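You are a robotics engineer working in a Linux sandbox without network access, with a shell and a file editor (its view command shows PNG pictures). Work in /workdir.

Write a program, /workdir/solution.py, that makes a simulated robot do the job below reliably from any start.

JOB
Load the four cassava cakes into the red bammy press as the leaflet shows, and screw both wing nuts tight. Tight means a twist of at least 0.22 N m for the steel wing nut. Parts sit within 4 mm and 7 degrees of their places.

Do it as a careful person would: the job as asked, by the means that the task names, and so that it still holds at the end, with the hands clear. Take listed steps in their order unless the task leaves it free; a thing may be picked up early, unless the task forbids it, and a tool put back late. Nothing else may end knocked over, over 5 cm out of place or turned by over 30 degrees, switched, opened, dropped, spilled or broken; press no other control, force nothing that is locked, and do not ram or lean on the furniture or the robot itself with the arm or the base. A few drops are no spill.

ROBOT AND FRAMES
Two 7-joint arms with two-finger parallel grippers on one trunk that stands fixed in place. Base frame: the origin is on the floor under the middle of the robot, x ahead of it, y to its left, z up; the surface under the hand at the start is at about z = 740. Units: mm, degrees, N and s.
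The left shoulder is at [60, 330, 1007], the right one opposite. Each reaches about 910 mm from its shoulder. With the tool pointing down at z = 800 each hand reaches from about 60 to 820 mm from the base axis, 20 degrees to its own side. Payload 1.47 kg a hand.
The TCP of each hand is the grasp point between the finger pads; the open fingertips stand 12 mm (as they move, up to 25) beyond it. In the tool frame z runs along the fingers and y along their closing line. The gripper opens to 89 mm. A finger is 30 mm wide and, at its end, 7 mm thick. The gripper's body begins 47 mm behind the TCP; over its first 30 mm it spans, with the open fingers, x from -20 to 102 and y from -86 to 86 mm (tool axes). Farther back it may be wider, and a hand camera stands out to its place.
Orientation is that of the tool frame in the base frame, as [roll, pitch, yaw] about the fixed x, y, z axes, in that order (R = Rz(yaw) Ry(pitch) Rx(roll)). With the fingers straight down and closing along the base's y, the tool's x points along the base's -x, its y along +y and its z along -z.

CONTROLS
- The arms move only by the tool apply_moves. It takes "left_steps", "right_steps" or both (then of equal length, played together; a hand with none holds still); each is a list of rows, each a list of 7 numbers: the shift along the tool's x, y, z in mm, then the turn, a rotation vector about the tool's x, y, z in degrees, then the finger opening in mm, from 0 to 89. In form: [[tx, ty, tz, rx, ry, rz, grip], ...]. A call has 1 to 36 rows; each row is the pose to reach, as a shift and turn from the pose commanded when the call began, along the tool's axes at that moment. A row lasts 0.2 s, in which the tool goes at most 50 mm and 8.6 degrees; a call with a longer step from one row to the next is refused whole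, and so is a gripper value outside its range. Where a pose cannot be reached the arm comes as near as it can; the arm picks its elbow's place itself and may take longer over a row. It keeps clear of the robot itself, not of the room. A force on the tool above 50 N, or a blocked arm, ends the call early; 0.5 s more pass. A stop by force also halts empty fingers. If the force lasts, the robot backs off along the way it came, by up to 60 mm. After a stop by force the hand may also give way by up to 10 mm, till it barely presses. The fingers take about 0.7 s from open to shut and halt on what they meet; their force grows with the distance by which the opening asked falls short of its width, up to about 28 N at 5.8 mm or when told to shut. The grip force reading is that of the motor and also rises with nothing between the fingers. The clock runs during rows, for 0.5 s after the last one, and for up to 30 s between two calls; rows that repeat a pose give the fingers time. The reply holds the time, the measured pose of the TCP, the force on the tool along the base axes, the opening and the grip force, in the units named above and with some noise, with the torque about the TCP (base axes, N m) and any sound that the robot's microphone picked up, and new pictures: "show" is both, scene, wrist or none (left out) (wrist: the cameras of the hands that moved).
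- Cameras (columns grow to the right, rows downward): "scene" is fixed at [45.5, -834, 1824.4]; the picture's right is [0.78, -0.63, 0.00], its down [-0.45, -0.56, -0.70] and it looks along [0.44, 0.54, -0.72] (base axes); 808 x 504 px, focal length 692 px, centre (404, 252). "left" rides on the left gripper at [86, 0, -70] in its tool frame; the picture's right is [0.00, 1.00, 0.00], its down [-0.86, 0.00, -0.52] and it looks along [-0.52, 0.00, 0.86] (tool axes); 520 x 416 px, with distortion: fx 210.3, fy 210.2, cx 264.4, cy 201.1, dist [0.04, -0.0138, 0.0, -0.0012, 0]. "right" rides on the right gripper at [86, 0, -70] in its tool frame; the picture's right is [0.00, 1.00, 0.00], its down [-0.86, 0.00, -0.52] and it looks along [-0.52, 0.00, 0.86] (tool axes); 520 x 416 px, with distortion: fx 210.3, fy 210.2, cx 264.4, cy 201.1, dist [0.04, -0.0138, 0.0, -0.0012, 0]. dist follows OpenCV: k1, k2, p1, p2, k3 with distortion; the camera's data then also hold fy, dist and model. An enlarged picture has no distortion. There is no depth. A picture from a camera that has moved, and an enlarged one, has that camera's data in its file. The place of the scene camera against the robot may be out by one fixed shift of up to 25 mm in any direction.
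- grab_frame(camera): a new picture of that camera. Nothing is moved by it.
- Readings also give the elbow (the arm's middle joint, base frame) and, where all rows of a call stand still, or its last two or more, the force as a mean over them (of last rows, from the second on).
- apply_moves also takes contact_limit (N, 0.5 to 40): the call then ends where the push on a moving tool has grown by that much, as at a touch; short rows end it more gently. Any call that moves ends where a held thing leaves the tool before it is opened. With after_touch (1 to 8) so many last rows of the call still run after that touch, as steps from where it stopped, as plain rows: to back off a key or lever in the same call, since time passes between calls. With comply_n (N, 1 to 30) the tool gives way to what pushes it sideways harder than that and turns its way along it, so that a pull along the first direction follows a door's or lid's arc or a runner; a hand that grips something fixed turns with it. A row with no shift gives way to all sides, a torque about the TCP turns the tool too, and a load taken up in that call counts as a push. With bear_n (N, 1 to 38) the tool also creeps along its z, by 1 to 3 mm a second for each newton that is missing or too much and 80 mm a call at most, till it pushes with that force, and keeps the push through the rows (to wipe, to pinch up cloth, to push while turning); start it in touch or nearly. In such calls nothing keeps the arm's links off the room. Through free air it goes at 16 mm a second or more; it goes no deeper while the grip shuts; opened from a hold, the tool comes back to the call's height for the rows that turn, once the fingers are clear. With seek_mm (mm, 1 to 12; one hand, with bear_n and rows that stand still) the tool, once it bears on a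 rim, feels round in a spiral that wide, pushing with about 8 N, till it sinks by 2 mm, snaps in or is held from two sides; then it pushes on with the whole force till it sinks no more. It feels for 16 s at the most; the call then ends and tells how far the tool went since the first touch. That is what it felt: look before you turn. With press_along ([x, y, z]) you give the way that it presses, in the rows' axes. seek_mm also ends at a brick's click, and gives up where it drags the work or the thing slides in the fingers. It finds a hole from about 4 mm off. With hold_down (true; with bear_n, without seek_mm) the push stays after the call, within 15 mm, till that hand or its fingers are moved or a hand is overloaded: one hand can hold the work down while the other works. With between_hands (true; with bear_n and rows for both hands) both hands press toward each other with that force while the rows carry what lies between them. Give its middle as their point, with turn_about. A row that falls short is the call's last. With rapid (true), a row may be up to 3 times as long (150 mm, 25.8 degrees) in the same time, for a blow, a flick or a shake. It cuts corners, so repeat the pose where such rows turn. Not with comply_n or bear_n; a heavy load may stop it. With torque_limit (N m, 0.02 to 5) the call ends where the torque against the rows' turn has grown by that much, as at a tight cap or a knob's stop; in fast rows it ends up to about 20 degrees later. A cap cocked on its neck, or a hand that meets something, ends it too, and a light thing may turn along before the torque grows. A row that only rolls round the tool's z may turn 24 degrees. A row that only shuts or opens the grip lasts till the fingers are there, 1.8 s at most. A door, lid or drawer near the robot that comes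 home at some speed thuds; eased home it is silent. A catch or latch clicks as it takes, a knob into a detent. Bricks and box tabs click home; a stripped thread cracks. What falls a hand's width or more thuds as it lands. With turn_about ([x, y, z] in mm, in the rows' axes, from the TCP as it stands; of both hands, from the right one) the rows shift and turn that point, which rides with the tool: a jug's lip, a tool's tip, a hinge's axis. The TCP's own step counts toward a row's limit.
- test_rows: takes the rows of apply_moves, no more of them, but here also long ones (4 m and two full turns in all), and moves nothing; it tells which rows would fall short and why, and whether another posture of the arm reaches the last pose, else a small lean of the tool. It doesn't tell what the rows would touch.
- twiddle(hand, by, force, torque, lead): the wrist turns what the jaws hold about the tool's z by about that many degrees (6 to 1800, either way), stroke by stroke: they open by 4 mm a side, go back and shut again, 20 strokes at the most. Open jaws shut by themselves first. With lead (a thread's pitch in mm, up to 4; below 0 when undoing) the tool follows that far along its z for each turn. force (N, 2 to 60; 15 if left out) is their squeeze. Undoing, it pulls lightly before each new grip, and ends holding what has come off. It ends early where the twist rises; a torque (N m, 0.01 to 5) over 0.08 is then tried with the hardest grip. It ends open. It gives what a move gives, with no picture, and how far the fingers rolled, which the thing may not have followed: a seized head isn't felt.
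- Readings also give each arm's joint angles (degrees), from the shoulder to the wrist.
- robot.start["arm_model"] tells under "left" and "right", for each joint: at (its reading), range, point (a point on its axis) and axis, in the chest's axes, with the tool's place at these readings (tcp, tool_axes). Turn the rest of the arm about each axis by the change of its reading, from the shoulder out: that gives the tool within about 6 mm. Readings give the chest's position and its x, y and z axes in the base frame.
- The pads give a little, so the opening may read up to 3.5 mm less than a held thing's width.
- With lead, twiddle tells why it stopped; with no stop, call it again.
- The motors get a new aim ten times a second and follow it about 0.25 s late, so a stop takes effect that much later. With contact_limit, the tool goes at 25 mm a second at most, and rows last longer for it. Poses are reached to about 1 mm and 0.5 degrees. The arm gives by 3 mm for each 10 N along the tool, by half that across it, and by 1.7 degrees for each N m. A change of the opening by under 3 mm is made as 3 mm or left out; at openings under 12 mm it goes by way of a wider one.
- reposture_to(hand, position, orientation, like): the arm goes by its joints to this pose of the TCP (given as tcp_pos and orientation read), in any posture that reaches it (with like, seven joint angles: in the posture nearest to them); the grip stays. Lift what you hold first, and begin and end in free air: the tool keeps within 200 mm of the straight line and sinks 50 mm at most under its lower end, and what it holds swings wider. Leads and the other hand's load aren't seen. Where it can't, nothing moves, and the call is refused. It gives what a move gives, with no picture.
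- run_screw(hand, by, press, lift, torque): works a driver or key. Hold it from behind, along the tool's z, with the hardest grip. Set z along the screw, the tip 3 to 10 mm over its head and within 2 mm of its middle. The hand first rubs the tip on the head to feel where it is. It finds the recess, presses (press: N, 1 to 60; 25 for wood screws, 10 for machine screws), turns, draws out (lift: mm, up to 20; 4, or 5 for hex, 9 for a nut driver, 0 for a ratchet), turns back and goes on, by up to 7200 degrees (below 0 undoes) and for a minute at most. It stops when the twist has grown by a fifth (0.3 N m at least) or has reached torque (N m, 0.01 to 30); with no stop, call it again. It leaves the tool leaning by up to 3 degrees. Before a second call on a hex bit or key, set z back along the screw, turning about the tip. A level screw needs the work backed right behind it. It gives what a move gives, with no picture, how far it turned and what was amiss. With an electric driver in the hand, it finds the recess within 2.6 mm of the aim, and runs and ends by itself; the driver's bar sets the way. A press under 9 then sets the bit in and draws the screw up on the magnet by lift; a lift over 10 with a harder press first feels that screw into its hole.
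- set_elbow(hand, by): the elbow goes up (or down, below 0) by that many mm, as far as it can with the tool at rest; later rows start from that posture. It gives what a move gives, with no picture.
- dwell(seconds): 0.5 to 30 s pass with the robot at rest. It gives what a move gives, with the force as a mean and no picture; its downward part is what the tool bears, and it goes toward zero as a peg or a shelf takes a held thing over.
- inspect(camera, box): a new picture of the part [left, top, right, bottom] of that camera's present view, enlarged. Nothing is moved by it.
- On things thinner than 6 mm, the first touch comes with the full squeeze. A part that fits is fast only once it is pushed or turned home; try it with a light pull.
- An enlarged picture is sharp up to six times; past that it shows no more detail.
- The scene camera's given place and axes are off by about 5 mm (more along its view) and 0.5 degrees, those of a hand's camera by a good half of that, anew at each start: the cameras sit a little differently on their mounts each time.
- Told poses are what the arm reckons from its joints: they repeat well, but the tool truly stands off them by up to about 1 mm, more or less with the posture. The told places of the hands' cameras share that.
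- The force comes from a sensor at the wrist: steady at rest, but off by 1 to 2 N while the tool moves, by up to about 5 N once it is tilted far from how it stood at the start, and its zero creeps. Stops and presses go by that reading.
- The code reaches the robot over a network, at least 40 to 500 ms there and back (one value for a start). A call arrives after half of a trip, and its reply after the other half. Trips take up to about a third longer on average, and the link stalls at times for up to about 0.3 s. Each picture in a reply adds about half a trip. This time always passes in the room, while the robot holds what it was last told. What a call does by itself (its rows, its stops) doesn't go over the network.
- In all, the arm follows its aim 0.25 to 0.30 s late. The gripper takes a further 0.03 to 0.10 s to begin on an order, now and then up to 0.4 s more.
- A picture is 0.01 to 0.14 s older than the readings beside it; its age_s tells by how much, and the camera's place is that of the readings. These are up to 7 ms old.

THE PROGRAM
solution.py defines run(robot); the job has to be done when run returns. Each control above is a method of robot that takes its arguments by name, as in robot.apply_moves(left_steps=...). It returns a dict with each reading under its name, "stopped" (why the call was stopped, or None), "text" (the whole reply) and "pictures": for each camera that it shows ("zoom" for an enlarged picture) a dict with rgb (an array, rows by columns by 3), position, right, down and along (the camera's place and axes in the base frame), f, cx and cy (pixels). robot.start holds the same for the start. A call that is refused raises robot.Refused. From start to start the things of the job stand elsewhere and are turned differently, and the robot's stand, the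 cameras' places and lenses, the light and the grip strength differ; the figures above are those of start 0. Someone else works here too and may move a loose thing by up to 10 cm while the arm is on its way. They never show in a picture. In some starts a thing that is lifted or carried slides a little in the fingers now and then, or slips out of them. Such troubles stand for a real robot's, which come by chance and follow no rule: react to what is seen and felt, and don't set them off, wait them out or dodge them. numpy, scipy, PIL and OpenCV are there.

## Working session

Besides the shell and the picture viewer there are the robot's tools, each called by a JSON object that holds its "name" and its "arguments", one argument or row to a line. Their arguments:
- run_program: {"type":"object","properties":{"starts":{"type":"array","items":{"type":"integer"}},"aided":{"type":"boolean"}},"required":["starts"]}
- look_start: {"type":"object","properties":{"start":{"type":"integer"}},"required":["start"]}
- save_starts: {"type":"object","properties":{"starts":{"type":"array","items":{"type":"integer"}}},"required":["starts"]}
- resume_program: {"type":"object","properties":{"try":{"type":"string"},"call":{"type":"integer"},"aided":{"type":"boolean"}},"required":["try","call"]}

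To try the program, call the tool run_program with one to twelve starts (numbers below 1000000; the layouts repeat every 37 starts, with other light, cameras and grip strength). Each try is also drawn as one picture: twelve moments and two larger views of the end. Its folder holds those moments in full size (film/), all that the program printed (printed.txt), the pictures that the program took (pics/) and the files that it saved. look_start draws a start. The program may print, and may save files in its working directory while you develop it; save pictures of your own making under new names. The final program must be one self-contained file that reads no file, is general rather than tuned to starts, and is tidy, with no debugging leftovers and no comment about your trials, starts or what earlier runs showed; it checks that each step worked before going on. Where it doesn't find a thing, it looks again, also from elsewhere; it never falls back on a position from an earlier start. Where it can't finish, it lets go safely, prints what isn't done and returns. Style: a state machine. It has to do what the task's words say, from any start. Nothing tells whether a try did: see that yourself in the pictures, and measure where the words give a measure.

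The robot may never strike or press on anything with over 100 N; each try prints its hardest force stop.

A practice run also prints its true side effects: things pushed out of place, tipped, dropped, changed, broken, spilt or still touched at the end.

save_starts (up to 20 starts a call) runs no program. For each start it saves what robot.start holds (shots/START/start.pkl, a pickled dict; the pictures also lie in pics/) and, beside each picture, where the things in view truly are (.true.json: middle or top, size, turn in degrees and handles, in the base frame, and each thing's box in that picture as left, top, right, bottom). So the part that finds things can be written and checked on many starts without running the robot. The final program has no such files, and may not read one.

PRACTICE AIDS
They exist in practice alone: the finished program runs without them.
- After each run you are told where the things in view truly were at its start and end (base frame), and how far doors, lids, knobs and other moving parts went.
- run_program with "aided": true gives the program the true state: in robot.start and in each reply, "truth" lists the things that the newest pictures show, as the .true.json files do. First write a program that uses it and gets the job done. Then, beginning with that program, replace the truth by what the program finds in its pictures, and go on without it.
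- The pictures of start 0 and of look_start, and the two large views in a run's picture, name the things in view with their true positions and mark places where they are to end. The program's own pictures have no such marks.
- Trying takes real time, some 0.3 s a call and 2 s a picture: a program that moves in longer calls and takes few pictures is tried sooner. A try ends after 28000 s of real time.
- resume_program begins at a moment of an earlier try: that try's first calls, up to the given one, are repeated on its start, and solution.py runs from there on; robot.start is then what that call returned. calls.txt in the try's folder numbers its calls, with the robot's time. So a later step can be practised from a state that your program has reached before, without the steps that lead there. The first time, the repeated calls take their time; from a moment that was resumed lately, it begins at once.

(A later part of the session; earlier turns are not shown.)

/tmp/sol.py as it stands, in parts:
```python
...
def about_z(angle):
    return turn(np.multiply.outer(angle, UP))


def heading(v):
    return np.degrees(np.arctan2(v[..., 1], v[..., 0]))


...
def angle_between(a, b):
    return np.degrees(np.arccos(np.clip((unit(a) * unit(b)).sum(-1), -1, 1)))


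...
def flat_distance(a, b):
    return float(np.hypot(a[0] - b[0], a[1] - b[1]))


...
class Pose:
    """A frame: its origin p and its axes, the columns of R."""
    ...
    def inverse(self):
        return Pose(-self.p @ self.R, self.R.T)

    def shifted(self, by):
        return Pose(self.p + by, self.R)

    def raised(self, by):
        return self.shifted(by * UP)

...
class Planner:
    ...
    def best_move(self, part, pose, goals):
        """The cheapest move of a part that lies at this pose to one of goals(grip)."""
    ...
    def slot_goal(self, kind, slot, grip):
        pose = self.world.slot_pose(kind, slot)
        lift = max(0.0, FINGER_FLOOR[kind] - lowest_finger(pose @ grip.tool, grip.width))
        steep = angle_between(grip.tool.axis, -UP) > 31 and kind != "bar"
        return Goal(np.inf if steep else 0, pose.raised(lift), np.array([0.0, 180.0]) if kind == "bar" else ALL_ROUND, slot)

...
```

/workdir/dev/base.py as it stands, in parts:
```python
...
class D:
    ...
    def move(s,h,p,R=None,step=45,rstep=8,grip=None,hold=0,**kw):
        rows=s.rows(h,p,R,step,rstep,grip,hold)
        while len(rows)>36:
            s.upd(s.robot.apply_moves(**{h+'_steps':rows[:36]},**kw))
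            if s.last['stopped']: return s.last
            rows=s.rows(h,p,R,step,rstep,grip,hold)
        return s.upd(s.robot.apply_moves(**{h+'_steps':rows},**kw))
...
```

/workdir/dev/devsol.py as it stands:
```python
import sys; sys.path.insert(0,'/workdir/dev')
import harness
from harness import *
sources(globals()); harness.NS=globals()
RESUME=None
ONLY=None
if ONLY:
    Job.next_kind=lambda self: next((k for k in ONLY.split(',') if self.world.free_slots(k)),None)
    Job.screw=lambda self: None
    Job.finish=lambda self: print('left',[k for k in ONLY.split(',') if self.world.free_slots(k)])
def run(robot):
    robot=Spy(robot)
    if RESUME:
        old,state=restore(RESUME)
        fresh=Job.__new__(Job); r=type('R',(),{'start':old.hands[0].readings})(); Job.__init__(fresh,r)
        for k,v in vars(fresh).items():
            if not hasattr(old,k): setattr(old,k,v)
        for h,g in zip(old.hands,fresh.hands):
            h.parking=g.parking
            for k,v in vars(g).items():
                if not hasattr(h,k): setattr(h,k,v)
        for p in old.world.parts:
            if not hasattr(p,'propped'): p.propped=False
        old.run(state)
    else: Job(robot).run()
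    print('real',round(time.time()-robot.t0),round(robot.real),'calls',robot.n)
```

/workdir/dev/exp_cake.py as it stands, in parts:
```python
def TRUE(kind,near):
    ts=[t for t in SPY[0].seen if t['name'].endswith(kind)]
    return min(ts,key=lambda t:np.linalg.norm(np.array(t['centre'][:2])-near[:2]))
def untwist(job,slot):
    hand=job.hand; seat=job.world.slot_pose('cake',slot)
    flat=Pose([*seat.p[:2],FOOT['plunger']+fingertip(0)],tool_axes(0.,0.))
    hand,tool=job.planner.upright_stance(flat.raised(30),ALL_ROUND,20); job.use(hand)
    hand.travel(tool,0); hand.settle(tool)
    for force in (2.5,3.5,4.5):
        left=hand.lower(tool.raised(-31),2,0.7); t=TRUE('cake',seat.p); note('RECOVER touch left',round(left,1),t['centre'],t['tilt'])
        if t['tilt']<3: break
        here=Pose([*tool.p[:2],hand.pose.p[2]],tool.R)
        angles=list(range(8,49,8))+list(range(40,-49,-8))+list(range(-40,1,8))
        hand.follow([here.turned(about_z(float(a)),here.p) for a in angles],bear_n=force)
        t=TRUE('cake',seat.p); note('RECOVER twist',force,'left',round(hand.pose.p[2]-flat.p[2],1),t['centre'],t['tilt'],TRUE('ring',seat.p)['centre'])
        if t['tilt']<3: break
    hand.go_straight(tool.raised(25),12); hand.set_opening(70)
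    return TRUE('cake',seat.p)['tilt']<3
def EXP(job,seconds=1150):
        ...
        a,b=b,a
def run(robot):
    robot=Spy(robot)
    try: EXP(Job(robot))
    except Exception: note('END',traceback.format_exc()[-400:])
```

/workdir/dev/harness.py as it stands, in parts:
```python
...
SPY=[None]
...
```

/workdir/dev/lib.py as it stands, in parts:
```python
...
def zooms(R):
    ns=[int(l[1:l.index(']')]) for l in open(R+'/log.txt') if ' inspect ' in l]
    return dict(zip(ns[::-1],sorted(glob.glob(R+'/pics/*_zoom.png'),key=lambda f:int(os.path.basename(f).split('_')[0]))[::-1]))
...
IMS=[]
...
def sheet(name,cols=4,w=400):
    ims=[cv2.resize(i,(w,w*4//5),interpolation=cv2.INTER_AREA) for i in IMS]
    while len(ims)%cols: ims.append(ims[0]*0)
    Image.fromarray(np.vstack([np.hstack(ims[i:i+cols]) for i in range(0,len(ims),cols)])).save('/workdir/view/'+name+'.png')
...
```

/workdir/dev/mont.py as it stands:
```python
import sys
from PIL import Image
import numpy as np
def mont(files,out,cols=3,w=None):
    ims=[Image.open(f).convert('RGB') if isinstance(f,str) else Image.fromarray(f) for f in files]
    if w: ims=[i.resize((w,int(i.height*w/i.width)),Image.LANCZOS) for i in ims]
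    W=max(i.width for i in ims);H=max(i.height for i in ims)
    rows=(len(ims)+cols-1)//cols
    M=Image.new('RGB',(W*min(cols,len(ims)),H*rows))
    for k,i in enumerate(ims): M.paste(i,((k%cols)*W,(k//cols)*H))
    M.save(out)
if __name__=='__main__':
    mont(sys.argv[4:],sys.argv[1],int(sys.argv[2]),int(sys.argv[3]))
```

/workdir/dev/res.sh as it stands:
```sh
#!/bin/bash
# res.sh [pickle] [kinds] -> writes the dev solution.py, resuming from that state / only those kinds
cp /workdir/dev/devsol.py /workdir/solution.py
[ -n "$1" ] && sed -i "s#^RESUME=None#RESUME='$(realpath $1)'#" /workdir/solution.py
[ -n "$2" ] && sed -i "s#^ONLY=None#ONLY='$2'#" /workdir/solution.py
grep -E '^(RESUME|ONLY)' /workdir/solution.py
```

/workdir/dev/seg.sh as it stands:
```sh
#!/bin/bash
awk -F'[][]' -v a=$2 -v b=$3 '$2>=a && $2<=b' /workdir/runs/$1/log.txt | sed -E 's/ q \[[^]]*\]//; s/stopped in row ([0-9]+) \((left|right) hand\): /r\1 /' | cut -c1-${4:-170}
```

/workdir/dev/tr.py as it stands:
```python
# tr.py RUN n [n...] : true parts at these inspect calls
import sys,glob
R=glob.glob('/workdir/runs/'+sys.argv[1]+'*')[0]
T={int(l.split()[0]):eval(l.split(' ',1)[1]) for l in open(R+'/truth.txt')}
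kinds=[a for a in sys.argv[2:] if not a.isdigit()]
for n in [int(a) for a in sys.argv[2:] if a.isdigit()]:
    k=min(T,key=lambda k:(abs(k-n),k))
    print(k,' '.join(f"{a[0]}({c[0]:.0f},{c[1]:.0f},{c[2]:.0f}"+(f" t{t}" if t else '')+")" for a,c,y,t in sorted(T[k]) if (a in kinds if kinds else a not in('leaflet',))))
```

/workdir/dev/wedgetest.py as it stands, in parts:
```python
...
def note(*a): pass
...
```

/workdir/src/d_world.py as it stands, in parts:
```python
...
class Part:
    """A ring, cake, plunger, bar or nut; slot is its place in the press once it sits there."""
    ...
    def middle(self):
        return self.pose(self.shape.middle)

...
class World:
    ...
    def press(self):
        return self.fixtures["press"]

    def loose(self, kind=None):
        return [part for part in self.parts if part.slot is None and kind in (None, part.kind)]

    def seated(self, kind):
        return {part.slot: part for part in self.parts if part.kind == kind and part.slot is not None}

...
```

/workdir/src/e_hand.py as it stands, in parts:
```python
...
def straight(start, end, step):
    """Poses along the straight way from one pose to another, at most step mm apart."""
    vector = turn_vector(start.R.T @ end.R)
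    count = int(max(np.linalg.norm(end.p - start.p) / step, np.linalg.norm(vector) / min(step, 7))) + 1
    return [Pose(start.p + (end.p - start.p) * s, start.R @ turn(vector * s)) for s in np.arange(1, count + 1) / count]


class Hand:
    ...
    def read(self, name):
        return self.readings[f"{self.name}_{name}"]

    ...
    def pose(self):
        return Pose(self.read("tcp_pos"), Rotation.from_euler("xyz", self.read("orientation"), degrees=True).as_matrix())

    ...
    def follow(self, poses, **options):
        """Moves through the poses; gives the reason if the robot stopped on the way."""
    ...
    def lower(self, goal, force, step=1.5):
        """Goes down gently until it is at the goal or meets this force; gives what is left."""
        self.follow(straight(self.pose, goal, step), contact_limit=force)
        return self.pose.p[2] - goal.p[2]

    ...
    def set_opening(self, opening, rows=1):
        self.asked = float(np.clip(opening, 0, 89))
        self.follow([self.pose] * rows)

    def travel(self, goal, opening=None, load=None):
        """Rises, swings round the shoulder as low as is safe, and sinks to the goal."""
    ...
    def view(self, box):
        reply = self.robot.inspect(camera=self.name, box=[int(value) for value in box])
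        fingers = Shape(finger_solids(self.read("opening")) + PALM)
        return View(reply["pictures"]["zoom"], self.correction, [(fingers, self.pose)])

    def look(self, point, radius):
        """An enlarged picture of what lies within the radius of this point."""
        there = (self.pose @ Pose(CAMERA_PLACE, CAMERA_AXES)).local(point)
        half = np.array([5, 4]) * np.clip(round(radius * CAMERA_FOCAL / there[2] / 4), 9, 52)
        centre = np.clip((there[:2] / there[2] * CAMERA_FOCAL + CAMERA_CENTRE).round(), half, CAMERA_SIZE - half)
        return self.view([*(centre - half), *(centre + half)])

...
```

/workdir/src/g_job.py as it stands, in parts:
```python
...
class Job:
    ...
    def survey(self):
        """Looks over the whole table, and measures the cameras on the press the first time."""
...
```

```bash
cd /workdir; python dev/tr.py 029_start74 76 89 91 cake ring; dev/seg.sh 029_start84 68 92 170; python dev/tr.py 029_start84 72 84 cake ring;  dev/seg.sh 029_start113 33 41 220; python - <<'E'
import sys; sys.path.insert(0,'dev')
from lib import *
import cv2
for r,ns in (('029_start74',(76,89)),('029_start84',(72,84))):
    R='runs/'+r; Z=zooms(R)
    for n in ns:
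        k=min(Z,key=lambda k:abs(k-n)); IMS.append(np.array(Image.open(f'{R}/dbg/{k:03d}.jpg')))
sheet('x',4,450)
E
```

```text
76 c(593,-103,771) c(616,-464,755) c(696,-464,755) c(696,-384,755) r(498,281,758) r(593,-36,811) r(602,244,758) r(707,251,758)
89 c(592,-37,832) c(616,-464,755) c(696,-464,755) c(696,-384,755) r(498,281,758) r(593,-38,778) r(602,244,758) r(707,251,758)
91 c(410,145,813 t23) c(616,-464,755) c(696,-464,755) c(696,-384,755) r(498,281,758) r(593,-38,778) r(602,244,758) r(707,251,758)
[68] r apply 4  t161 [662.8, -245.2, 839.1] [179.8, 5.1, 100.1] F [0.8, -0.3, 0.2] op 65.0 64.8 0.0 
[69] r apply 12 {'contact_limit': 6} t164 [662.8, -244.7, 794.0] [-179.7, 5.0, 99.7] F [0.0, -0.5, 0.1] op 65.0 64.8 0.2 
[70] r apply 3  t165 [662.8, -244.7, 794.0] [-179.7, 5.0, 99.7] F [0.3, -0.6, 0.1] op 42.0 49.2 24.9 
[71] r apply 10  t168 [665.0, -178.2, 827.0] [-179.9, 4.9, 110.1] F [0.3, -0.5, -0.2] op 42.0 49.2 24.5 
[72] r inspect [147, 146, 377, 330]
[72] # held 0.93 168 [-0.17 -0.54 -0.03] lean 0.3
[72] # target 0.99 72 [-1.58 -0.19 -0.16]
[73] r apply 5  t170 [662.8, -178.2, 803.9] [179.7, 5.1, 110.0] F [0.4, -0.4, -0.2] op 42.0 49.2 24.8 
[74] r apply 2  t171 [662.9, -178.2, 803.8] [-179.6, 5.4, 110.1] F [0.4, -0.2, -0.1] op 42.0 49.2 24.4 
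[75] r apply 9 {'contact_limit': 4} t173 [663.9, -178.2, 794.1] [-179.7, 5.0, 110.0] F [-0.9, -0.7, 3.4] op 42.0 49.2 25.0 
[75] # lowered: off [0.69 0.02 0.31] lift 0.0
[76] r apply 1  t175 [663.8, -178.3, 794.0] [-179.8, 4.9, 110.1] F [0.3, -0.5, 0.1] op 59.0 58.4 0.0 
[77] r apply 8  t177 [663.5, -178.0, 842.1] [-179.8, 4.9, 110.1] F [0.3, -0.5, 0.2] op 59.0 58.4 0.0 
[78] r apply 6  t179 [663.1, -250.1, 841.0] [179.7, -9.8, 90.1] F [0.6, -0.7, 0.5] op 56.0 55.6 0.1 
[79] r apply 12 {'contact_limit': 6} t182 [662.8, -248.6, 794.7] [179.8, -9.8, 90.2] F [0.3, -0.4, 0.3] op 56.0 55.6 0.1 
[80] r apply 3  t184 [663.0, -248.5, 794.9] [-179.8, -10.3, 90.1] F [0.4, -0.3, 0.8] op 41.0 40.8 0.8 
[81] r apply 3  t185 [663.2, -248.4, 795.3] [-179.8, -10.3, 90.1] F [0.3, -0.5, 1.3] op 37.0 37.2 3.6 
[82] r apply 9  t188 [665.4, -182.1, 856.3] [179.8, -9.9, 100.2] F [0.5, -0.6, -0.1] op 37.0 37.2 3.7 
[83] r inspect [157, 153, 367, 321]
[83] # held 0.66 71 [-12.58  -0.22   4.89] lean 18.8
[83] # new goal (2, array([ 665.64, -184.07,  826.79]), 29)
[84] r apply 5  t189 [665.6, -184.2, 865.0] [180.0, -28.6, 99.8] F [0.5, -0.3, -0.2] op 37.0 37.2 3.2 
[85] r inspect [162, 167, 362, 327]
[85] # held 0.86 71 [-2.96 -0.81  1.38] lean 4.8
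[85] # target 0.66 106 [-2.24  0.77 -0.  ]
[86] r apply 5  t191 [663.2, -185.2, 844.8] [178.3, -33.1, 100.7] F [0.4, -0.6, -0.2] op 37.0 37.2 3.0 
[87] r apply 2  t192 [663.4, -184.9, 843.6] [178.9, -33.2, 100.4] F [0.4, -0.6, -0.1] op 37.0 37.2 3.3 
[88] r apply 24 {'contact_limit': 2.5} t198 [664.3, -185.3, 828.4] [178.9, -33.2, 100.4] F [0.5, -0.4, -0.3] op 37.0 37.2 3.2 
[88] # lowered: off [ 0.66 -0.33  0.96] lift 22.1
[89] r apply 1  t199 [664.5, -185.1, 828.2] [178.6, -33.3, 100.5] F [0.4, -0.3, 0.2] op 50.0 50.0 0.0 
[90] r apply 8  t201 [664.0, -184.8, 878.1] [178.6, -33.3, 100.6] F [0.5, -0.6, 0.3] op 50.0 50.0 0.1 
[90] # DROP A (37.2, 3.2) from [-1.  6. 29.] first 782.0 51 then 782.0 51
[91] r inspect [194, 187, 324, 291]
[92] r apply 13  t205 [662.1, -178.1, 836.3] [179.8, -0.3, 39.9] F [0.7, -0.5, 0.5] op 0.0 0.0 21.6 
72 c(551,-579,755) c(551,-499,755) c(631,-580,755) c(663,-246,771) r(540,117,758) r(665,-179,811) r(749,190,758) r(791,18,758)
83 c(551,-579,755) c(551,-499,755) c(631,-580,755) c(665,-179,832 t1) r(540,117,758) r(664,-179,778) r(749,190,758) r(791,18,758)
[33] l apply 9  t66 [579.5, -98.8, 878.3] [179.9, -0.1, -39.3] F [-0.1, -0.1, -0.1] op 89.0 88.8 0.1 
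[34] l inspect [111, 43, 411, 283]
[34] # calibrated left True [-0.5  -2.69  2.65  0.13 -0.62  0.12] [ 594.2  -139.88  740.  ]
[34] # missing [] b[ 428 -226]0 r[681 168]0 p[ 740 -115]0 r[503  79]0 p[687  31]0 r[419 190]0 r[575 274]0 p[745 118]0 n[760 192]93 c[ 523 -506]0 c[ 593 -544]0 c[ 631 -473]0 n[ 675 -347]0 p[ 711 -287]0 c[ 557 -435]0
[35] l apply 26  t102 [561.5, 581.1, 1056.7] [-180.0, 0.0, -63.4] F [-0.1, -0.1, -0.1] op 89.0 88.8 0.0 
[36] r apply 30  t109 [417.9, 189.3, 842.2] [-179.9, -0.1, 130.0] F [0.0, -0.2, 0.1] op 65.0 64.8 0.1 
[37] r inspect [119, 81, 409, 313]
[37] # pick shift [-1.16 -1.91  0.  ] [ 0. -0. -0.] gap 12.0
[38] r apply 3  t110 [418.0, 187.9, 815.1] [-179.9, -0.1, 130.0] F [0.1, -0.2, 0.0] op 65.0 64.8 0.0 
[39] r apply 11 {'contact_limit': 6} t113 [418.2, 188.3, 772.3] [179.9, 0.3, 130.0] F [0.0, -0.1, -0.1] op 65.0 64.8 0.1 
[40] r apply 3  t115 [418.2, 188.2, 772.4] [179.9, 0.3, 130.0] F [0.0, -0.1, 0.0] op 42.0 50.4 27.5 
[41] r apply 22  t116 [417.9, 188.6, 833.1] [179.6, 0.3, 130.0] F [-0.3, -0.4, 0.0] op 42.0 42.3 0.1 r5 the held thing left the tool; the commanded pose is now the measured one
[41] # END ^^^^^
```

View /workdir/view/x.png

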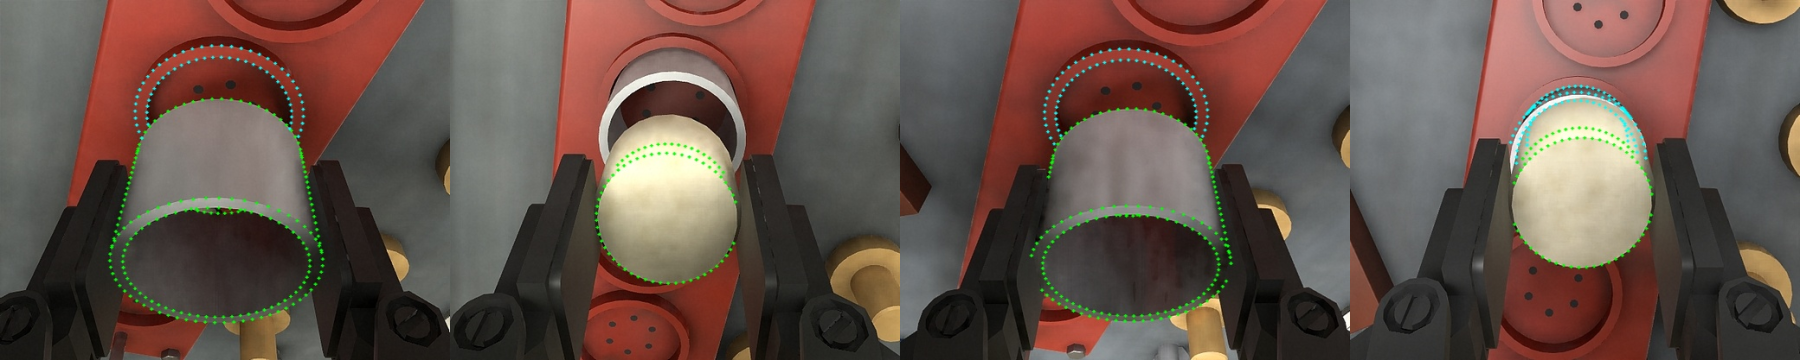

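```bash
cd /workdir
python - <<'E'
s=open('/workdir/dev/exp_cake.py').read()
i=s.index('def EXP'); j=s.index('def run(robot)')
s=s[:i]+'''def EXP(job,seconds=1100):
    job.survey(); w=job.world; pl=job.planner; pl.hands=job.hands[:1]; hand=job.hands[0]; job.use(hand)
    rng=np.random.default_rng(int(abs(w.press.p[1]*100))); k=int(rng.integers(4))
    def plan(part,slot):
        pl.known={}; pl.spoilt=[]; job.misses=0
        return pl.best_move(part,part.pose,lambda g:[pl.slot_goal(part.kind,slot,g)._replace(turns=ALL_ROUND[rng.random(36)<.6])] if part.middle[2]<765 or angle_between(g.tool.axis,-UP)<1 else [])
    def blind(m):
        job.move=m; part=m.part
        part.pose=Pose(part.pose.p,about_z(heading(m.pick.R[:,1])-90))
        hand.travel(m.pick.raised(45),m.opening); hand.lower(m.pick,6,4)
        for o in CAKE_OPENINGS[1:] if part.kind=='cake' else (m.width-9,): hand.set_opening(o,rows=3)
        w.parts.remove(part); across=hand.pose.R[:,1]
        job.held=hand.pose.inverse()@part.pose.shifted(across*dot(hand.pose.p-m.pick.p,across))
        st='carry'
        while st!='release': st=getattr(job,st)()
        return job.move.slot is not None
    def up():
        job.held,start=None,hand.pose
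        hand.go(straight(start,start.raised(12),4)+straight(start.raised(12),start.raised(50),16))
    def sync():
        w.parts=[p for p in w.parts if p.kind not in('ring','cake')]
        for t in SPY[0].seen:
            kind=t['name'].split()[-1]; c=np.array(t['centre'])
            if kind in('ring','cake'):
                flat=min(t['tilt'],180-t['tilt'])<3
                part=Part(kind,Pose(c-SHAPES[kind].middle)); part.flat=flat; part.seat=None
                for s in range(4):
                    p=w.press((SEATS[s],0,0))
                    if flat_distance(p,c)<30: part.seat=s
                    if kind=='ring' and flat and flat_distance(p,c)<2.5 and c[2]<780: part.slot=s; part.pose=Pose([*p[:2],PLATE_TOP])
                w.parts.append(part)
    t0=time.time(); fails=0
    while time.time()-t0<seconds and fails<8:
        try:
            sync(); rings=w.seated('ring'); cakes=[p for p in w.parts if p.kind=='cake']
            taken={p.seat for p in w.parts if p.kind in('ring','cake')}; free=[s for s in (1,2,0,3) if s not in taken]
            if not rings:
                ms=[m for m in (plan(p,free[0]) for p in w.loose('ring') if p.flat) if m]
                blind(min(ms,key=lambda m:m.cost)); hand.set_opening(59); up(); continue
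            a,ring=next(iter(rings.items())); inside=[c for c in cakes if c.seat==a]
            if inside and not inside[0].flat:
                hand.look(ring.pose.p+11*UP,50); untwist(job,a); fails+=.3; continue
            if inside:
                ring.slot=None; w.parts.remove(inside[0]); m=plan(ring,free[0]); w.parts.append(inside[0])
                blind(m); hand.set_opening(59); up(); continue
            v='ABCD'[k%4]; k+=1
            HOLD['cake']=(21,13,42) if v=='D' else (17,9,42)
            cs=[c for c in cakes if c.flat]; cs=[c for c in cs if c.seat is not None] or cs
            ms=[m for m in (plan(p,a) for p in cs) if m]
            if not blind(min(ms,key=lambda m:m.cost)): hand.set_opening(52); up(); continue
            t0_=TRUE('cake',ring.pose.p); c0=np.array(t0_['centre'])-TRUE('ring',ring.pose.p)['centre']; op=(hand.read('opening'),hand.read('gripper_force'))
            for o in {'A':(50,),'B':(44,),'C':(40.5,43.5),'D':(44,)}[v]: hand.set_opening(o)
            t1=TRUE('cake',ring.pose.p)
            if v!='A': hand.set_opening(52)
            up(); t=TRUE('cake',ring.pose.p)
            note('DROP',v,op,'from',c0,t0_['tilt'],'first',t1['centre'][2],t1['tilt'],'then',t['centre'][2],t['tilt'])
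        except Trouble as e:
            note('TROUBLE',e); fails+=1
            hand.set_opening(max(hand.asked,hand.read('opening'))+12); job.held=None
            hand.follow(straight(hand.pose,hand.pose.raised(np.clip(900-hand.pose.p[2],2,70)),10)); hand.view((200,100,330,204))
'''+s[j:]
s=s.replace("if t['tilt']<3: break","if min(t['tilt'],180-t['tilt'])<3: break").replace("for force in (2.5,3.5,4.5)","for force in (3,3.5,4)")
open('/workdir/dev/exp_cake.py','w').write(s)
E
dev/res.sh; cat dev/exp_cake.py >> solution.py; python -m py_compile solution.py
```

```text
RESUME=None
ONLY=None
```

{"name": "run_program", "arguments": {
  "starts": [74,78,81,84,85,125,127,128,129,152],
  "aided": true
}}

```text
start 74: the program ran to its end; ended at 1274 s after 708 calls; force stops 0; side effects: none; picture: runs/030_start74/film.png
truly, at the start (base frame, mm): press ring middle [602.0, 244.0, 758.0], turned 135.0 degrees; cassava cake middle [616.0, -384.0, 755.0], turned -90.0 degrees; wooden plunger middle [659.0, 132.0, 760.0], turned -44.0 degrees; press ring middle [437.0, 197.0, 758.0], turned -73.0 degrees; cassava cake middle [616.0, -464.0, 755.0], turned -90.0 degrees; wooden plunger middle [722.0, -33.0, 760.0], turned -78.0 degrees; press ring middle [707.0, 251.0, 758.0], turned 71.0 degrees; cassava cake middle [696.0, -384.0, 755.0], turned -90.0 degrees; wooden plunger middle [711.0, -121.0, 760.0], turned -113.0 degrees; press ring middle [498.0, 281.0, 758.0], turned -44.0 degrees; cassava cake middle [696.0, -464.0, 755.0], turned -90.0 degrees; wooden plunger middle [673.0, -193.0, 760.0], turned -79.0 degrees; press bar middle [467.0, -141.0, 749.0], turned -91.0 degrees; steel wing nut middle [728.0, 122.0, 751.0], turned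 -105.0 degrees; steel wing nut middle [708.0, -256.0, 751.0], turned -90.0 degrees
truly, at the end (base frame, mm): press ring middle [602.0, 244.0, 758.0], turned 135.0 degrees; cassava cake middle [616.0, -384.0, 755.0], turned -90.0 degrees; wooden plunger middle [659.0, 132.0, 760.0], turned -44.0 degrees; press ring middle [592.0, -37.0, 778.0], turned -83.0 degrees; cassava cake middle [616.0, -464.0, 755.0], turned -90.0 degrees; wooden plunger middle [722.0, -33.0, 760.0], turned -78.0 degrees; press ring middle [707.0, 251.0, 758.0], turned 71.0 degrees; cassava cake middle [591.0, -39.0, 771.0], turned -20.0 degrees; wooden plunger middle [711.0, -121.0, 760.0], turned -113.0 degrees; press ring middle [498.0, 281.0, 758.0], turned -44.0 degrees; cassava cake middle [696.0, -464.0, 755.0], turned -90.0 degrees; wooden plunger middle [673.0, -193.0, 760.0], turned -79.0 degrees; press bar middle [467.0, -141.0, 749.0], turned -91.0 degrees; steel wing nut middle [728.0, 122.0, 751.0], turned -105.0 degrees; steel wing nut middle [708.0, -256.0, 751.0], turned -90.0 degrees; leaflet middle [892.0, -71.0, 873.0], turned -90.0 degrees

start 78: the program ran to its end; ended at 1252 s after 720 calls; force stops 0; side effects: none; picture: runs/030_start78/film.png
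truly, at the start (base frame, mm): press ring middle [674.0, 148.0, 758.0], turned -150.0 degrees; cassava cake middle [614.0, -441.0, 755.0], turned -106.0 degrees; wooden plunger middle [703.0, -32.0, 760.0], turned -105.0 degrees; press ring middle [597.0, 107.0, 758.0], turned 2.0 degrees; cassava cake middle [592.0, -518.0, 755.0], turned -106.0 degrees; wooden plunger middle [791.0, 86.0, 760.0], turned -172.0 degrees; press ring middle [756.0, 187.0, 758.0], turned 34.0 degrees; cassava cake middle [691.0, -463.0, 755.0], turned -106.0 degrees; wooden plunger middle [535.0, -327.0, 760.0], turned 44.0 degrees; press ring middle [658.0, 42.0, 758.0], turned -111.0 degrees; cassava cake middle [669.0, -540.0, 755.0], turned -106.0 degrees; wooden plunger middle [439.0, -351.0, 760.0], turned 64.0 degrees; press bar middle [482.0, -95.0, 749.0], turned -88.0 degrees; steel wing nut middle [539.0, 183.0, 749.0], turned -160.0 degrees; steel wing nut middle [752.0, -376.0, 751.0], turned -67.0 degrees
truly, at the end (base frame, mm): press ring middle [674.0, 148.0, 758.0], turned -150.0 degrees; cassava cake middle [614.0, -441.0, 755.0], turned -106.0 degrees; wooden plunger middle [703.0, -32.0, 760.0], turned -105.0 degrees; press ring middle [629.0, -144.0, 778.0], turned -12.0 degrees; cassava cake middle [629.0, -143.0, 771.0], turned -80.0 degrees; wooden plunger middle [791.0, 86.0, 760.0], turned -172.0 degrees; press ring middle [756.0, 187.0, 758.0], turned 34.0 degrees; cassava cake middle [691.0, -463.0, 755.0], turned -106.0 degrees; wooden plunger middle [535.0, -327.0, 760.0], turned 44.0 degrees; press ring middle [658.0, 42.0, 758.0], turned -111.0 degrees; cassava cake middle [669.0, -540.0, 755.0], turned -106.0 degrees; wooden plunger middle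 [439.0, -351.0, 760.0], turned 64.0 degrees; press bar middle [482.0, -95.0, 749.0], turned -88.0 degrees; steel wing nut middle [539.0, 183.0, 749.0], turned -160.0 degrees; steel wing nut middle [752.0, -376.0, 751.0], turned -67.0 degrees; leaflet middle [927.0, -177.0, 873.0], turned -90.0 degrees

start 81: the program ran to its end; ended at 1267 s after 619 calls; force stops 0; side effects: none; picture: runs/030_start81/film.png
truly, at the start (base frame, mm): press ring middle [644.0, 114.0, 758.0], turned -171.0 degrees; cassava cake middle [472.0, -537.0, 755.0], turned -77.0 degrees; wooden plunger middle [669.0, -101.0, 760.0], turned -88.0 degrees; press ring middle [733.0, 9.0, 758.0], turned 136.0 degrees; cassava cake middle [490.0, -615.0, 755.0], turned -77.0 degrees; wooden plunger middle [727.0, -157.0, 760.0], turned -93.0 degrees; press ring middle [577.0, 54.0, 758.0], turned 103.0 degrees; cassava cake middle [550.0, -520.0, 755.0], turned -77.0 degrees; wooden plunger middle [685.0, -231.0, 760.0], turned -64.0 degrees; press ring middle [506.0, -15.0, 758.0], turned 161.0 degrees; cassava cake middle [568.0, -598.0, 755.0], turned -77.0 degrees; wooden plunger middle [709.0, -366.0, 760.0], turned -88.0 degrees; press bar middle [385.0, -256.0, 749.0], turned 95.0 degrees; steel wing nut middle [510.0, 136.0, 749.0], turned 161.0 degrees; steel wing nut middle [704.0, -451.0, 751.0], turned -69.0 degrees
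truly, at the end (base frame, mm): press ring middle [644.0, 114.0, 758.0], turned -171.0 degrees; cassava cake middle [472.0, -537.0, 755.0], turned -77.0 degrees; wooden plunger middle [669.0, -101.0, 760.0], turned -88.0 degrees; press ring middle [733.0, 9.0, 758.0], turned 136.0 degrees; cassava cake middle [593.0, -310.0, 771.0], turned -37.0 degrees; wooden plunger middle [727.0, -157.0, 760.0], turned -93.0 degrees; press ring middle [593.0, -181.0, 778.0], turned 88.0 degrees; cassava cake middle [550.0, -520.0, 755.0], turned -77.0 degrees; wooden plunger middle [685.0, -231.0, 760.0], turned -64.0 degrees; press ring middle [594.0, -312.0, 778.0], turned 149.0 degrees; cassava cake middle [568.0, -598.0, 755.0], turned -77.0 degrees; wooden plunger middle [709.0, -366.0, 760.0], turned -88.0 degrees; press bar middle [385.0, -256.0, 749.0], turned 95.0 degrees; steel wing nut middle [510.0, 136.0, 749.0], turned 161.0 degrees; steel wing nut middle [704.0, -451.0, 751.0], turned -69.0 degrees; blue enamel tray middle [520.0, -567.0, 746.0], turned -77.0 degrees

start 84: the program ran to its end; ended at 1273 s after 708 calls; force stops 0; side effects: none; picture: runs/030_start84/film.png
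truly, at the start (base frame, mm): press ring middle [574.0, -19.0, 758.0], turned 105.0 degrees; cassava cake middle [551.0, -499.0, 755.0], turned -90.0 degrees; wooden plunger middle [735.0, -90.0, 760.0], turned -85.0 degrees; press ring middle [540.0, 117.0, 758.0], turned 165.0 degrees; cassava cake middle [551.0, -579.0, 755.0], turned -90.0 degrees; wooden plunger middle [781.0, -161.0, 760.0], turned -115.0 degrees; press ring middle [749.0, 190.0, 758.0], turned -51.0 degrees; cassava cake middle [631.0, -500.0, 755.0], turned -90.0 degrees; wooden plunger middle [754.0, -237.0, 760.0], turned -81.0 degrees; press ring middle [791.0, 18.0, 758.0], turned -78.0 degrees; cassava cake middle [631.0, -580.0, 755.0], turned -90.0 degrees; wooden plunger middle [769.0, -324.0, 760.0], turned -90.0 degrees; press bar middle [484.0, -138.0, 749.0], turned -57.0 degrees; steel wing nut middle [628.0, 148.0, 749.0], turned 72.0 degrees; steel wing nut middle [778.0, -399.0, 751.0], turned -123.0 degrees
truly, at the end (base frame, mm): press ring middle [574.0, -19.0, 758.0], turned 105.0 degrees; cassava cake middle [664.0, -179.0, 771.0], turned -80.0 degrees; wooden plunger middle [735.0, -90.0, 760.0], turned -85.0 degrees; press ring middle [664.0, -245.0, 778.0], turned 137.0 degrees; cassava cake middle [551.0, -579.0, 755.0], turned -90.0 degrees; wooden plunger middle [781.0, -161.0, 760.0], turned -115.0 degrees; press ring middle [749.0, 190.0, 758.0], turned -51.0 degrees; cassava cake middle [631.0, -500.0, 755.0], turned -90.0 degrees; wooden plunger middle [754.0, -237.0, 760.0], turned -81.0 degrees; press ring middle [791.0, 18.0, 758.0], turned -78.0 degrees; cassava cake middle [631.0, -580.0, 755.0], turned -90.0 degrees; wooden plunger middle [769.0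, -324.0, 760.0], turned -90.0 degrees; press bar middle [484.0, -138.0, 749.0], turned -57.0 degrees; steel wing nut middle [628.0, 148.0, 749.0], turned 72.0 degrees; steel wing nut middle [778.0, -399.0, 751.0], turned -123.0 degrees; leaflet middle [962.0, -212.0, 873.0], turned -90.0 degrees

start 85: the program ran to its end; ended at 1304 s after 656 calls; force stops 0; side effects: none; picture: runs/030_start85/film.png
truly, at the start (base frame, mm): press ring middle [431.0, 262.0, 758.0], turned 8.0 degrees; cassava cake middle [558.0, -381.0, 755.0], turned -114.0 degrees; wooden plunger middle [799.0, 136.0, 760.0], turned 165.0 degrees; press ring middle [591.0, 166.0, 758.0], turned 109.0 degrees; cassava cake middle [526.0, -454.0, 755.0], turned -114.0 degrees; wooden plunger middle [685.0, -72.0, 760.0], turned -90.0 degrees; press ring middle [372.0, 52.0, 758.0], turned -40.0 degrees; cassava cake middle [631.0, -413.0, 755.0], turned -114.0 degrees; wooden plunger middle [681.0, -204.0, 760.0], turned -52.0 degrees; press ring middle [707.0, 74.0, 758.0], turned -95.0 degrees; cassava cake middle [599.0, -486.0, 755.0], turned -114.0 degrees; wooden plunger middle [663.0, -262.0, 760.0], turned -70.0 degrees; press bar middle [388.0, -177.0, 749.0], turned -59.0 degrees; steel wing nut middle [514.0, -105.0, 749.0], turned -6.0 degrees; steel wing nut middle [740.0, -351.0, 751.0], turned -80.0 degrees
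truly, at the end (base frame, mm): press ring middle [431.0, 262.0, 758.0], turned 8.0 degrees; cassava cake middle [595.0, -109.0, 771.0], turned -62.0 degrees; wooden plunger middle [799.0, 136.0, 760.0], turned 165.0 degrees; press ring middle [591.0, 166.0, 758.0], turned 109.0 degrees; cassava cake middle [526.0, -454.0, 755.0], turned -114.0 degrees; wooden plunger middle [685.0, -72.0, 760.0], turned -90.0 degrees; press ring middle [593.0, -175.0, 778.0], turned -79.0 degrees; cassava cake middle [631.0, -413.0, 755.0], turned -114.0 degrees; wooden plunger middle [681.0, -204.0, 760.0], turned -52.0 degrees; press ring middle [707.0, 74.0, 758.0], turned -95.0 degrees; cassava cake middle [599.0, -486.0, 755.0], turned -114.0 degrees; wooden plunger middle [663.0, -262.0, 760.0], turned -70.0 degrees; press bar middle [388.0, -177.0, 749.0], turned -59.0 degrees; steel wing nut middle [514.0, -105.0, 749.0], turned -6.0 degrees; steel wing nut middle [740.0, -351.0, 751.0], turned -80.0 degrees; blue enamel tray middle [579.0, -433.0, 746.0], turned -114.0 degrees

start 125: the program ran to its end; ended at 1281 s after 666 calls; force stops 0; side effects: none; picture: runs/030_start125/film.png
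truly, at the start (base frame, mm): press ring middle [713.0, 216.0, 758.0], turned -165.0 degrees; cassava cake middle [570.0, -549.0, 755.0], turned -73.0 degrees; wooden plunger middle [536.0, 49.0, 760.0], turned 29.0 degrees; press ring middle [402.0, 27.0, 758.0], turned 123.0 degrees; cassava cake middle [593.0, -625.0, 755.0], turned -73.0 degrees; wooden plunger middle [667.0, -91.0, 760.0], turned -104.0 degrees; press ring middle [554.0, 149.0, 758.0], turned -126.0 degrees; cassava cake middle [647.0, -526.0, 755.0], turned -73.0 degrees; wooden plunger middle [700.0, -243.0, 760.0], turned -60.0 degrees; press ring middle [702.0, 23.0, 758.0], turned -84.0 degrees; cassava cake middle [670.0, -602.0, 755.0], turned -73.0 degrees; wooden plunger middle [676.0, -334.0, 760.0], turned -121.0 degrees; press bar middle [439.0, -228.0, 749.0], turned 65.0 degrees; steel wing nut middle [768.0, 100.0, 749.0], turned 128.0 degrees; steel wing nut middle [495.0, -471.0, 749.0], turned -128.0 degrees
truly, at the end (base frame, mm): press ring middle [713.0, 216.0, 758.0], turned -165.0 degrees; cassava cake middle [570.0, -549.0, 755.0], turned -73.0 degrees; wooden plunger middle [536.0, 49.0, 760.0], turned 29.0 degrees; press ring middle [594.0, -179.0, 778.0], turned 73.0 degrees; cassava cake middle [593.0, -625.0, 755.0], turned -73.0 degrees; wooden plunger middle [667.0, -91.0, 760.0], turned -104.0 degrees; press ring middle [554.0, 149.0, 758.0], turned -126.0 degrees; cassava cake middle [593.0, -181.0, 771.0], turned -58.0 degrees; wooden plunger middle [700.0, -243.0, 760.0], turned -60.0 degrees; press ring middle [702.0, 23.0, 758.0], turned -84.0 degrees; cassava cake middle [670.0, -602.0, 755.0], turned -73.0 degrees; wooden plunger middle [676.0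, -334.0, 760.0], turned -121.0 degrees; press bar middle [439.0, -228.0, 749.0], turned 65.0 degrees; steel wing nut middle [768.0, 100.0, 749.0], turned 128.0 degrees; steel wing nut middle [495.0, -471.0, 749.0], turned -128.0 degrees; leaflet middle [892.0, -212.0, 873.0], turned -90.0 degrees

start 127: the program ran to its end; ended at 1243 s after 680 calls; force stops 0; side effects: none; picture: runs/030_start127/film.png
truly, at the start (base frame, mm): press ring middle [616.0, 221.0, 758.0], turned -129.0 degrees; cassava cake middle [539.0, -430.0, 755.0], turned -90.0 degrees; wooden plunger middle [716.0, 129.0, 760.0], turned -85.0 degrees; press ring middle [627.0, 102.0, 758.0], turned -137.0 degrees; cassava cake middle [539.0, -510.0, 755.0], turned -90.0 degrees; wooden plunger middle [758.0, -49.0, 760.0], turned -114.0 degrees; press ring middle [722.0, 269.0, 758.0], turned 44.0 degrees; cassava cake middle [619.0, -430.0, 755.0], turned -90.0 degrees; wooden plunger middle [741.0, -177.0, 760.0], turned -52.0 degrees; press ring middle [545.0, 167.0, 758.0], turned 44.0 degrees; cassava cake middle [619.0, -510.0, 755.0], turned -90.0 degrees; wooden plunger middle [778.0, -266.0, 760.0], turned -104.0 degrees; press bar middle [451.0, -42.0, 749.0], turned -101.0 degrees; steel wing nut middle [776.0, 64.0, 751.0], turned -115.0 degrees; steel wing nut middle [778.0, -409.0, 749.0], turned -83.0 degrees
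truly, at the end (base frame, mm): press ring middle [616.0, 221.0, 758.0], turned -129.0 degrees; cassava cake middle [662.0, -174.0, 771.0], turned -87.0 degrees; wooden plunger middle [716.0, 129.0, 760.0], turned -85.0 degrees; press ring middle [627.0, 102.0, 758.0], turned -137.0 degrees; wooden plunger middle [758.0, -49.0, 760.0], turned -114.0 degrees; press ring middle [722.0, 269.0, 758.0], turned 44.0 degrees; cassava cake middle [619.0, -430.0, 755.0], turned -90.0 degrees; wooden plunger middle [741.0, -177.0, 760.0], turned -52.0 degrees; press ring middle [664.0, -174.0, 778.0], turned 28.0 degrees; cassava cake middle [619.0, -510.0, 755.0], turned -90.0 degrees; wooden plunger middle [778.0, -266.0, 760.0], turned -104.0 degrees; press bar middle [451.0, -42.0, 749.0], turned -101.0 degrees; steel wing nut middle [776.0, 64.0, 751.0], turned -115.0 degrees; steel wing nut middle [778.0, -409.0, 749.0], turned -83.0 degrees; leaflet middle [962.0, -141.0, 873.0], turned -90.0 degrees; blue enamel tray middle [579.0, -470.0, 746.0], turned -90.0 degrees

start 128: the program ran to its end; ended at 1267 s after 674 calls; force stops 0; side effects: none; picture: runs/030_start128/film.png
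truly, at the start (base frame, mm): press ring middle [710.0, 321.0, 758.0], turned 110.0 degrees; cassava cake middle [504.0, -376.0, 755.0], turned -124.0 degrees; wooden plunger middle [569.0, 94.0, 760.0], turned -120.0 degrees; press ring middle [655.0, 186.0, 758.0], turned -64.0 degrees; cassava cake middle [459.0, -442.0, 755.0], turned -124.0 degrees; wooden plunger middle [645.0, 68.0, 760.0], turned 145.0 degrees; press ring middle [748.0, 245.0, 758.0], turned 138.0 degrees; cassava cake middle [570.0, -420.0, 755.0], turned -124.0 degrees; wooden plunger middle [664.0, -202.0, 760.0], turned -102.0 degrees; press ring middle [452.0, 48.0, 758.0], turned 125.0 degrees; cassava cake middle [525.0, -487.0, 755.0], turned -124.0 degrees; wooden plunger middle [702.0, -261.0, 760.0], turned -91.0 degrees; press bar middle [412.0, -185.0, 749.0], turned -116.0 degrees; steel wing nut middle [507.0, 264.0, 749.0], turned -31.0 degrees; steel wing nut middle [685.0, -329.0, 749.0], turned 128.0 degrees
truly, at the end (base frame, mm): press ring middle [710.0, 321.0, 758.0], turned 110.0 degrees; cassava cake middle [504.0, -376.0, 755.0], turned -124.0 degrees; wooden plunger middle [569.0, 94.0, 760.0], turned -120.0 degrees; press ring middle [655.0, 186.0, 758.0], turned -64.0 degrees; cassava cake middle [459.0, -442.0, 755.0], turned -124.0 degrees; wooden plunger middle [645.0, 68.0, 760.0], turned 145.0 degrees; press ring middle [748.0, 245.0, 758.0], turned 138.0 degrees; cassava cake middle [570.0, -420.0, 755.0], turned -124.0 degrees; wooden plunger middle [664.0, -202.0, 760.0], turned -102.0 degrees; press ring middle [593.0, -109.0, 778.0], turned 94.0 degrees; cassava cake middle [595.0, -109.0, 771.0], turned -3.0 degrees; wooden plunger middle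 [702.0, -261.0, 760.0], turned -91.0 degrees; press bar middle [412.0, -185.0, 749.0], turned -116.0 degrees; steel wing nut middle [507.0, 264.0, 749.0], turned -31.0 degrees; steel wing nut middle [685.0, -329.0, 749.0], turned 128.0 degrees; leaflet middle [892.0, -141.0, 873.0], turned -90.0 degrees

start 129: the program ran to its end; ended at 1288 s after 709 calls; force stops 0; side effects: none; picture: runs/030_start129/film.png
truly, at the start (base frame, mm): press ring middle [466.0, 146.0, 758.0], turned 145.0 degrees; cassava cake middle [531.0, -504.0, 755.0], turned -72.0 degrees; wooden plunger middle [634.0, 148.0, 760.0], turned 153.0 degrees; press ring middle [585.0, 25.0, 758.0], turned -99.0 degrees; cassava cake middle [555.0, -581.0, 755.0], turned -72.0 degrees; wooden plunger middle [700.0, -94.0, 760.0], turned -70.0 degrees; press ring middle [733.0, 14.0, 758.0], turned -43.0 degrees; cassava cake middle [607.0, -480.0, 755.0], turned -72.0 degrees; wooden plunger middle [669.0, -182.0, 760.0], turned -86.0 degrees; press ring middle [762.0, 111.0, 758.0], turned 3.0 degrees; cassava cake middle [631.0, -556.0, 755.0], turned -72.0 degrees; wooden plunger middle [689.0, -341.0, 760.0], turned -78.0 degrees; press bar middle [406.0, -250.0, 749.0], turned -87.0 degrees; steel wing nut middle [489.0, -67.0, 749.0], turned -31.0 degrees; steel wing nut middle [734.0, -418.0, 751.0], turned -61.0 degrees
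truly, at the end (base frame, mm): press ring middle [594.0, -179.0, 778.0], turned 114.0 degrees; cassava cake middle [531.0, -504.0, 755.0], turned -72.0 degrees; wooden plunger middle [634.0, 148.0, 760.0], turned 153.0 degrees; press ring middle [585.0, 25.0, 758.0], turned -99.0 degrees; cassava cake middle [555.0, -581.0, 755.0], turned -72.0 degrees; wooden plunger middle [700.0, -94.0, 760.0], turned -70.0 degrees; press ring middle [733.0, 14.0, 758.0], turned -43.0 degrees; cassava cake middle [607.0, -480.0, 755.0], turned -72.0 degrees; wooden plunger middle [669.0, -182.0, 760.0], turned -86.0 degrees; press ring middle [762.0, 111.0, 758.0], turned 3.0 degrees; cassava cake middle [594.0, -179.0, 777.0], turned 1.0 degrees; wooden plunger middle [689.0, -341.0, 760.0], turned -78.0 degrees; press bar middle [406.0, -250.0, 749.0], turned -87.0 degrees; steel wing nut middle [489.0, -67.0, 749.0], turned -31.0 degrees; steel wing nut middle [734.0, -418.0, 751.0], turned -61.0 degrees; leaflet middle [892.0, -206.0, 873.0], turned -91.0 degrees

start 152: the program ran to its end; ended at 1353 s after 639 calls; force stops 0; side effects: none; picture: runs/030_start152/film.png
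truly, at the start (base frame, mm): press ring middle [674.0, 148.0, 758.0], turned -150.0 degrees; cassava cake middle [614.0, -441.0, 755.0], turned -106.0 degrees; wooden plunger middle [703.0, -32.0, 760.0], turned -105.0 degrees; press ring middle [597.0, 107.0, 758.0], turned 2.0 degrees; cassava cake middle [592.0, -518.0, 755.0], turned -106.0 degrees; wooden plunger middle [791.0, 86.0, 760.0], turned -172.0 degrees; press ring middle [756.0, 187.0, 758.0], turned 34.0 degrees; cassava cake middle [691.0, -463.0, 755.0], turned -106.0 degrees; wooden plunger middle [535.0, -327.0, 760.0], turned 44.0 degrees; press ring middle [658.0, 42.0, 758.0], turned -111.0 degrees; cassava cake middle [669.0, -540.0, 755.0], turned -106.0 degrees; wooden plunger middle [439.0, -351.0, 760.0], turned 64.0 degrees; press bar middle [482.0, -95.0, 749.0], turned -88.0 degrees; steel wing nut middle [540.0, 183.0, 749.0], turned -160.0 degrees; steel wing nut middle [752.0, -376.0, 751.0], turned -67.0 degrees
truly, at the end (base frame, mm): press ring middle [674.0, 148.0, 758.0], turned -150.0 degrees; cassava cake middle [614.0, -441.0, 755.0], turned -106.0 degrees; wooden plunger middle [703.0, -32.0, 760.0], turned -105.0 degrees; press ring middle [629.0, -210.0, 778.0], turned -54.0 degrees; cassava cake middle [592.0, -518.0, 755.0], turned -106.0 degrees; wooden plunger middle [791.0, 86.0, 760.0], turned -172.0 degrees; press ring middle [756.0, 187.0, 758.0], turned 34.0 degrees; cassava cake middle [691.0, -463.0, 755.0], turned -106.0 degrees; wooden plunger middle [535.0, -327.0, 760.0], turned 44.0 degrees; press ring middle [658.0, 42.0, 758.0], turned -111.0 degrees; cassava cake middle [628.0, -210.0, 778.0], turned -108.0 degrees; wooden plunger middle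 [439.0, -351.0, 760.0], turned 64.0 degrees; press bar middle [482.0, -95.0, 749.0], turned -88.0 degrees; steel wing nut middle [540.0, 183.0, 749.0], turned -160.0 degrees; steel wing nut middle [752.0, -376.0, 751.0], turned -67.0 degrees; leaflet middle [927.0, -177.0, 873.0], turned -90.0 degrees
```

```bash
cd /workdir; for v in A B C D; do echo $v $(grep -h "DROP $v" runs/030*/log.txt | wc -l) bad $(grep -h "DROP $v" runs/030*/log.txt | awk '$NF>3 && $NF<177' | wc -l); done; for d in runs/030*; do grep -E "DROP|RECOVER|GIVE|TROUBLE" $d/log.txt | awk '!/DROP/ || ($NF>3 && $NF<177)' | sed "s/^/${d##*start} /" | cut -c1-130; done; grep -h "# held" runs/030*/log.txt | awk '$4<0.8' | wc -l;  grep -h "new goal" runs/030*/log.txt | wc -l
```

```text
A 67 bad 4
B 67 bad 1
C 67 bad 3
D 62 bad 1
125 [53] # TROUBLE the cake has left the fingers
125 [174] # TROUBLE stopped in row 3 (right hand): the held thing left the tool; the commanded pose is now the measured one
125 [207] # TROUBLE stopped in row 3 (right hand): the held thing left the tool; the commanded pose is now the measured one
127 [193] # TROUBLE stopped in row 3 (right hand): the held thing left the tool; the commanded pose is now the measured one
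128 [185] # TROUBLE stopped in row 4 (right hand): the held thing left the tool; the commanded pose is now the measured one
128 [442] # DROP C (37.6, 2.1) from [ 0.  1. 21.] 1 first 779.0 30 then 779.0 30
128 [448] # RECOVER touch left 15.3 [593.0, -175.0, 779.0] 29
128 [449] # RECOVER twist 3 left -1.8 [593.0, -174.0, 770.0] 0 [592.0, -175.0, 778.0]
128 [491] # TROUBLE stopped in row 3 (right hand): the held thing left the tool; the commanded pose is now the measured one
129 [41] # TROUBLE stopped in row 6 (right hand): the held thing left the tool; the commanded pose is now the measured one
129 [188] # DROP C (37.8, 2.1) from [ 0.  0. 22.] 0 first 777.0 15 then 777.0 15
129 [192] # RECOVER touch left 0.3 [594.0, -178.0, 771.0] 0
129 [709] # DROP A (37.8, 2.6) from [ 0.  0. 23.] 0 first 777.0 20 then 777.0 16
152 [102] # TROUBLE the cake has left the fingers
152 [179] # TROUBLE the cake has left the fingers
152 [211] # TROUBLE stopped in row 2 (right hand): the held thing left the tool; the commanded pose is now the measured one
152 [287] # TROUBLE stopped in row 2 (right hand): the held thing left the tool; the commanded pose is now the measured one
152 [639] # DROP A (37.3, 1.7) from [-1.  1. 22.] 0 first 778.0 20 then 778.0 19
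74 [221] # DROP A (37.1, 2.6) from [-1.  2. 21.] 0 first 779.0 17 then 779.0 16
74 [228] # RECOVER touch left 0.3 [593.0, -36.0, 771.0] 0
74 [370] # TROUBLE stopped in row 4 (right hand): the held thing left the tool; the commanded pose is now the measured one
78 [357] # TROUBLE stopped in row 2 (right hand): the held thing left the tool; the commanded pose is now the measured one
78 [617] # TROUBLE stopped in row 5 (right hand): the held thing left the tool; the commanded pose is now the measured one
78 [624] # TROUBLE stopped in row 5 (right hand): the held thing left the tool; the commanded pose is now the measured one
81 [108] # DROP D (37.7, 2.6) from [ 1.  0. 15.] 0 first 776.0 18 then 776.0 16
81 [112] # RECOVER touch left 0.9 [594.0, -245.0, 771.0] 0
81 [425] # DROP A (38.0, 2.3) from [ 1.  1. 22.] 0 first 777.0 19 then 777.0 16
81 [429] # RECOVER touch left 0.8 [593.0, -310.0, 771.0] 0
81 [479] # DROP C (37.7, 3.5) from [ 0.  0. 21.] 0 first 777.0 15 then 777.0 15
81 [486] # RECOVER touch left 0.5 [592.0, -310.0, 771.0] 0
85 [147] # TROUBLE the cake has left the fingers
85 [191] # TROUBLE stopped in row 10 (right hand): the held thing left the tool; the commanded pose is now the measured one
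85 [366] # TROUBLE stopped in row 4 (right hand): the held thing left the tool; the commanded pose is now the measured one
85 [451] # DROP B (37.8, 1.4) from [ 0.  1. 22.] 0 first 777.0 17 then 777.0 17
85 [458] # RECOVER touch left 0.3 [593.0, -173.0, 771.0] 0
85 [498] # TROUBLE stopped in row 3 (right hand): the held thing left the tool; the commanded pose is now the measured one
85 [518] # TROUBLE stopped in row 6 (right hand): the held thing left the tool; the commanded pose is now the measured one
4
0
```

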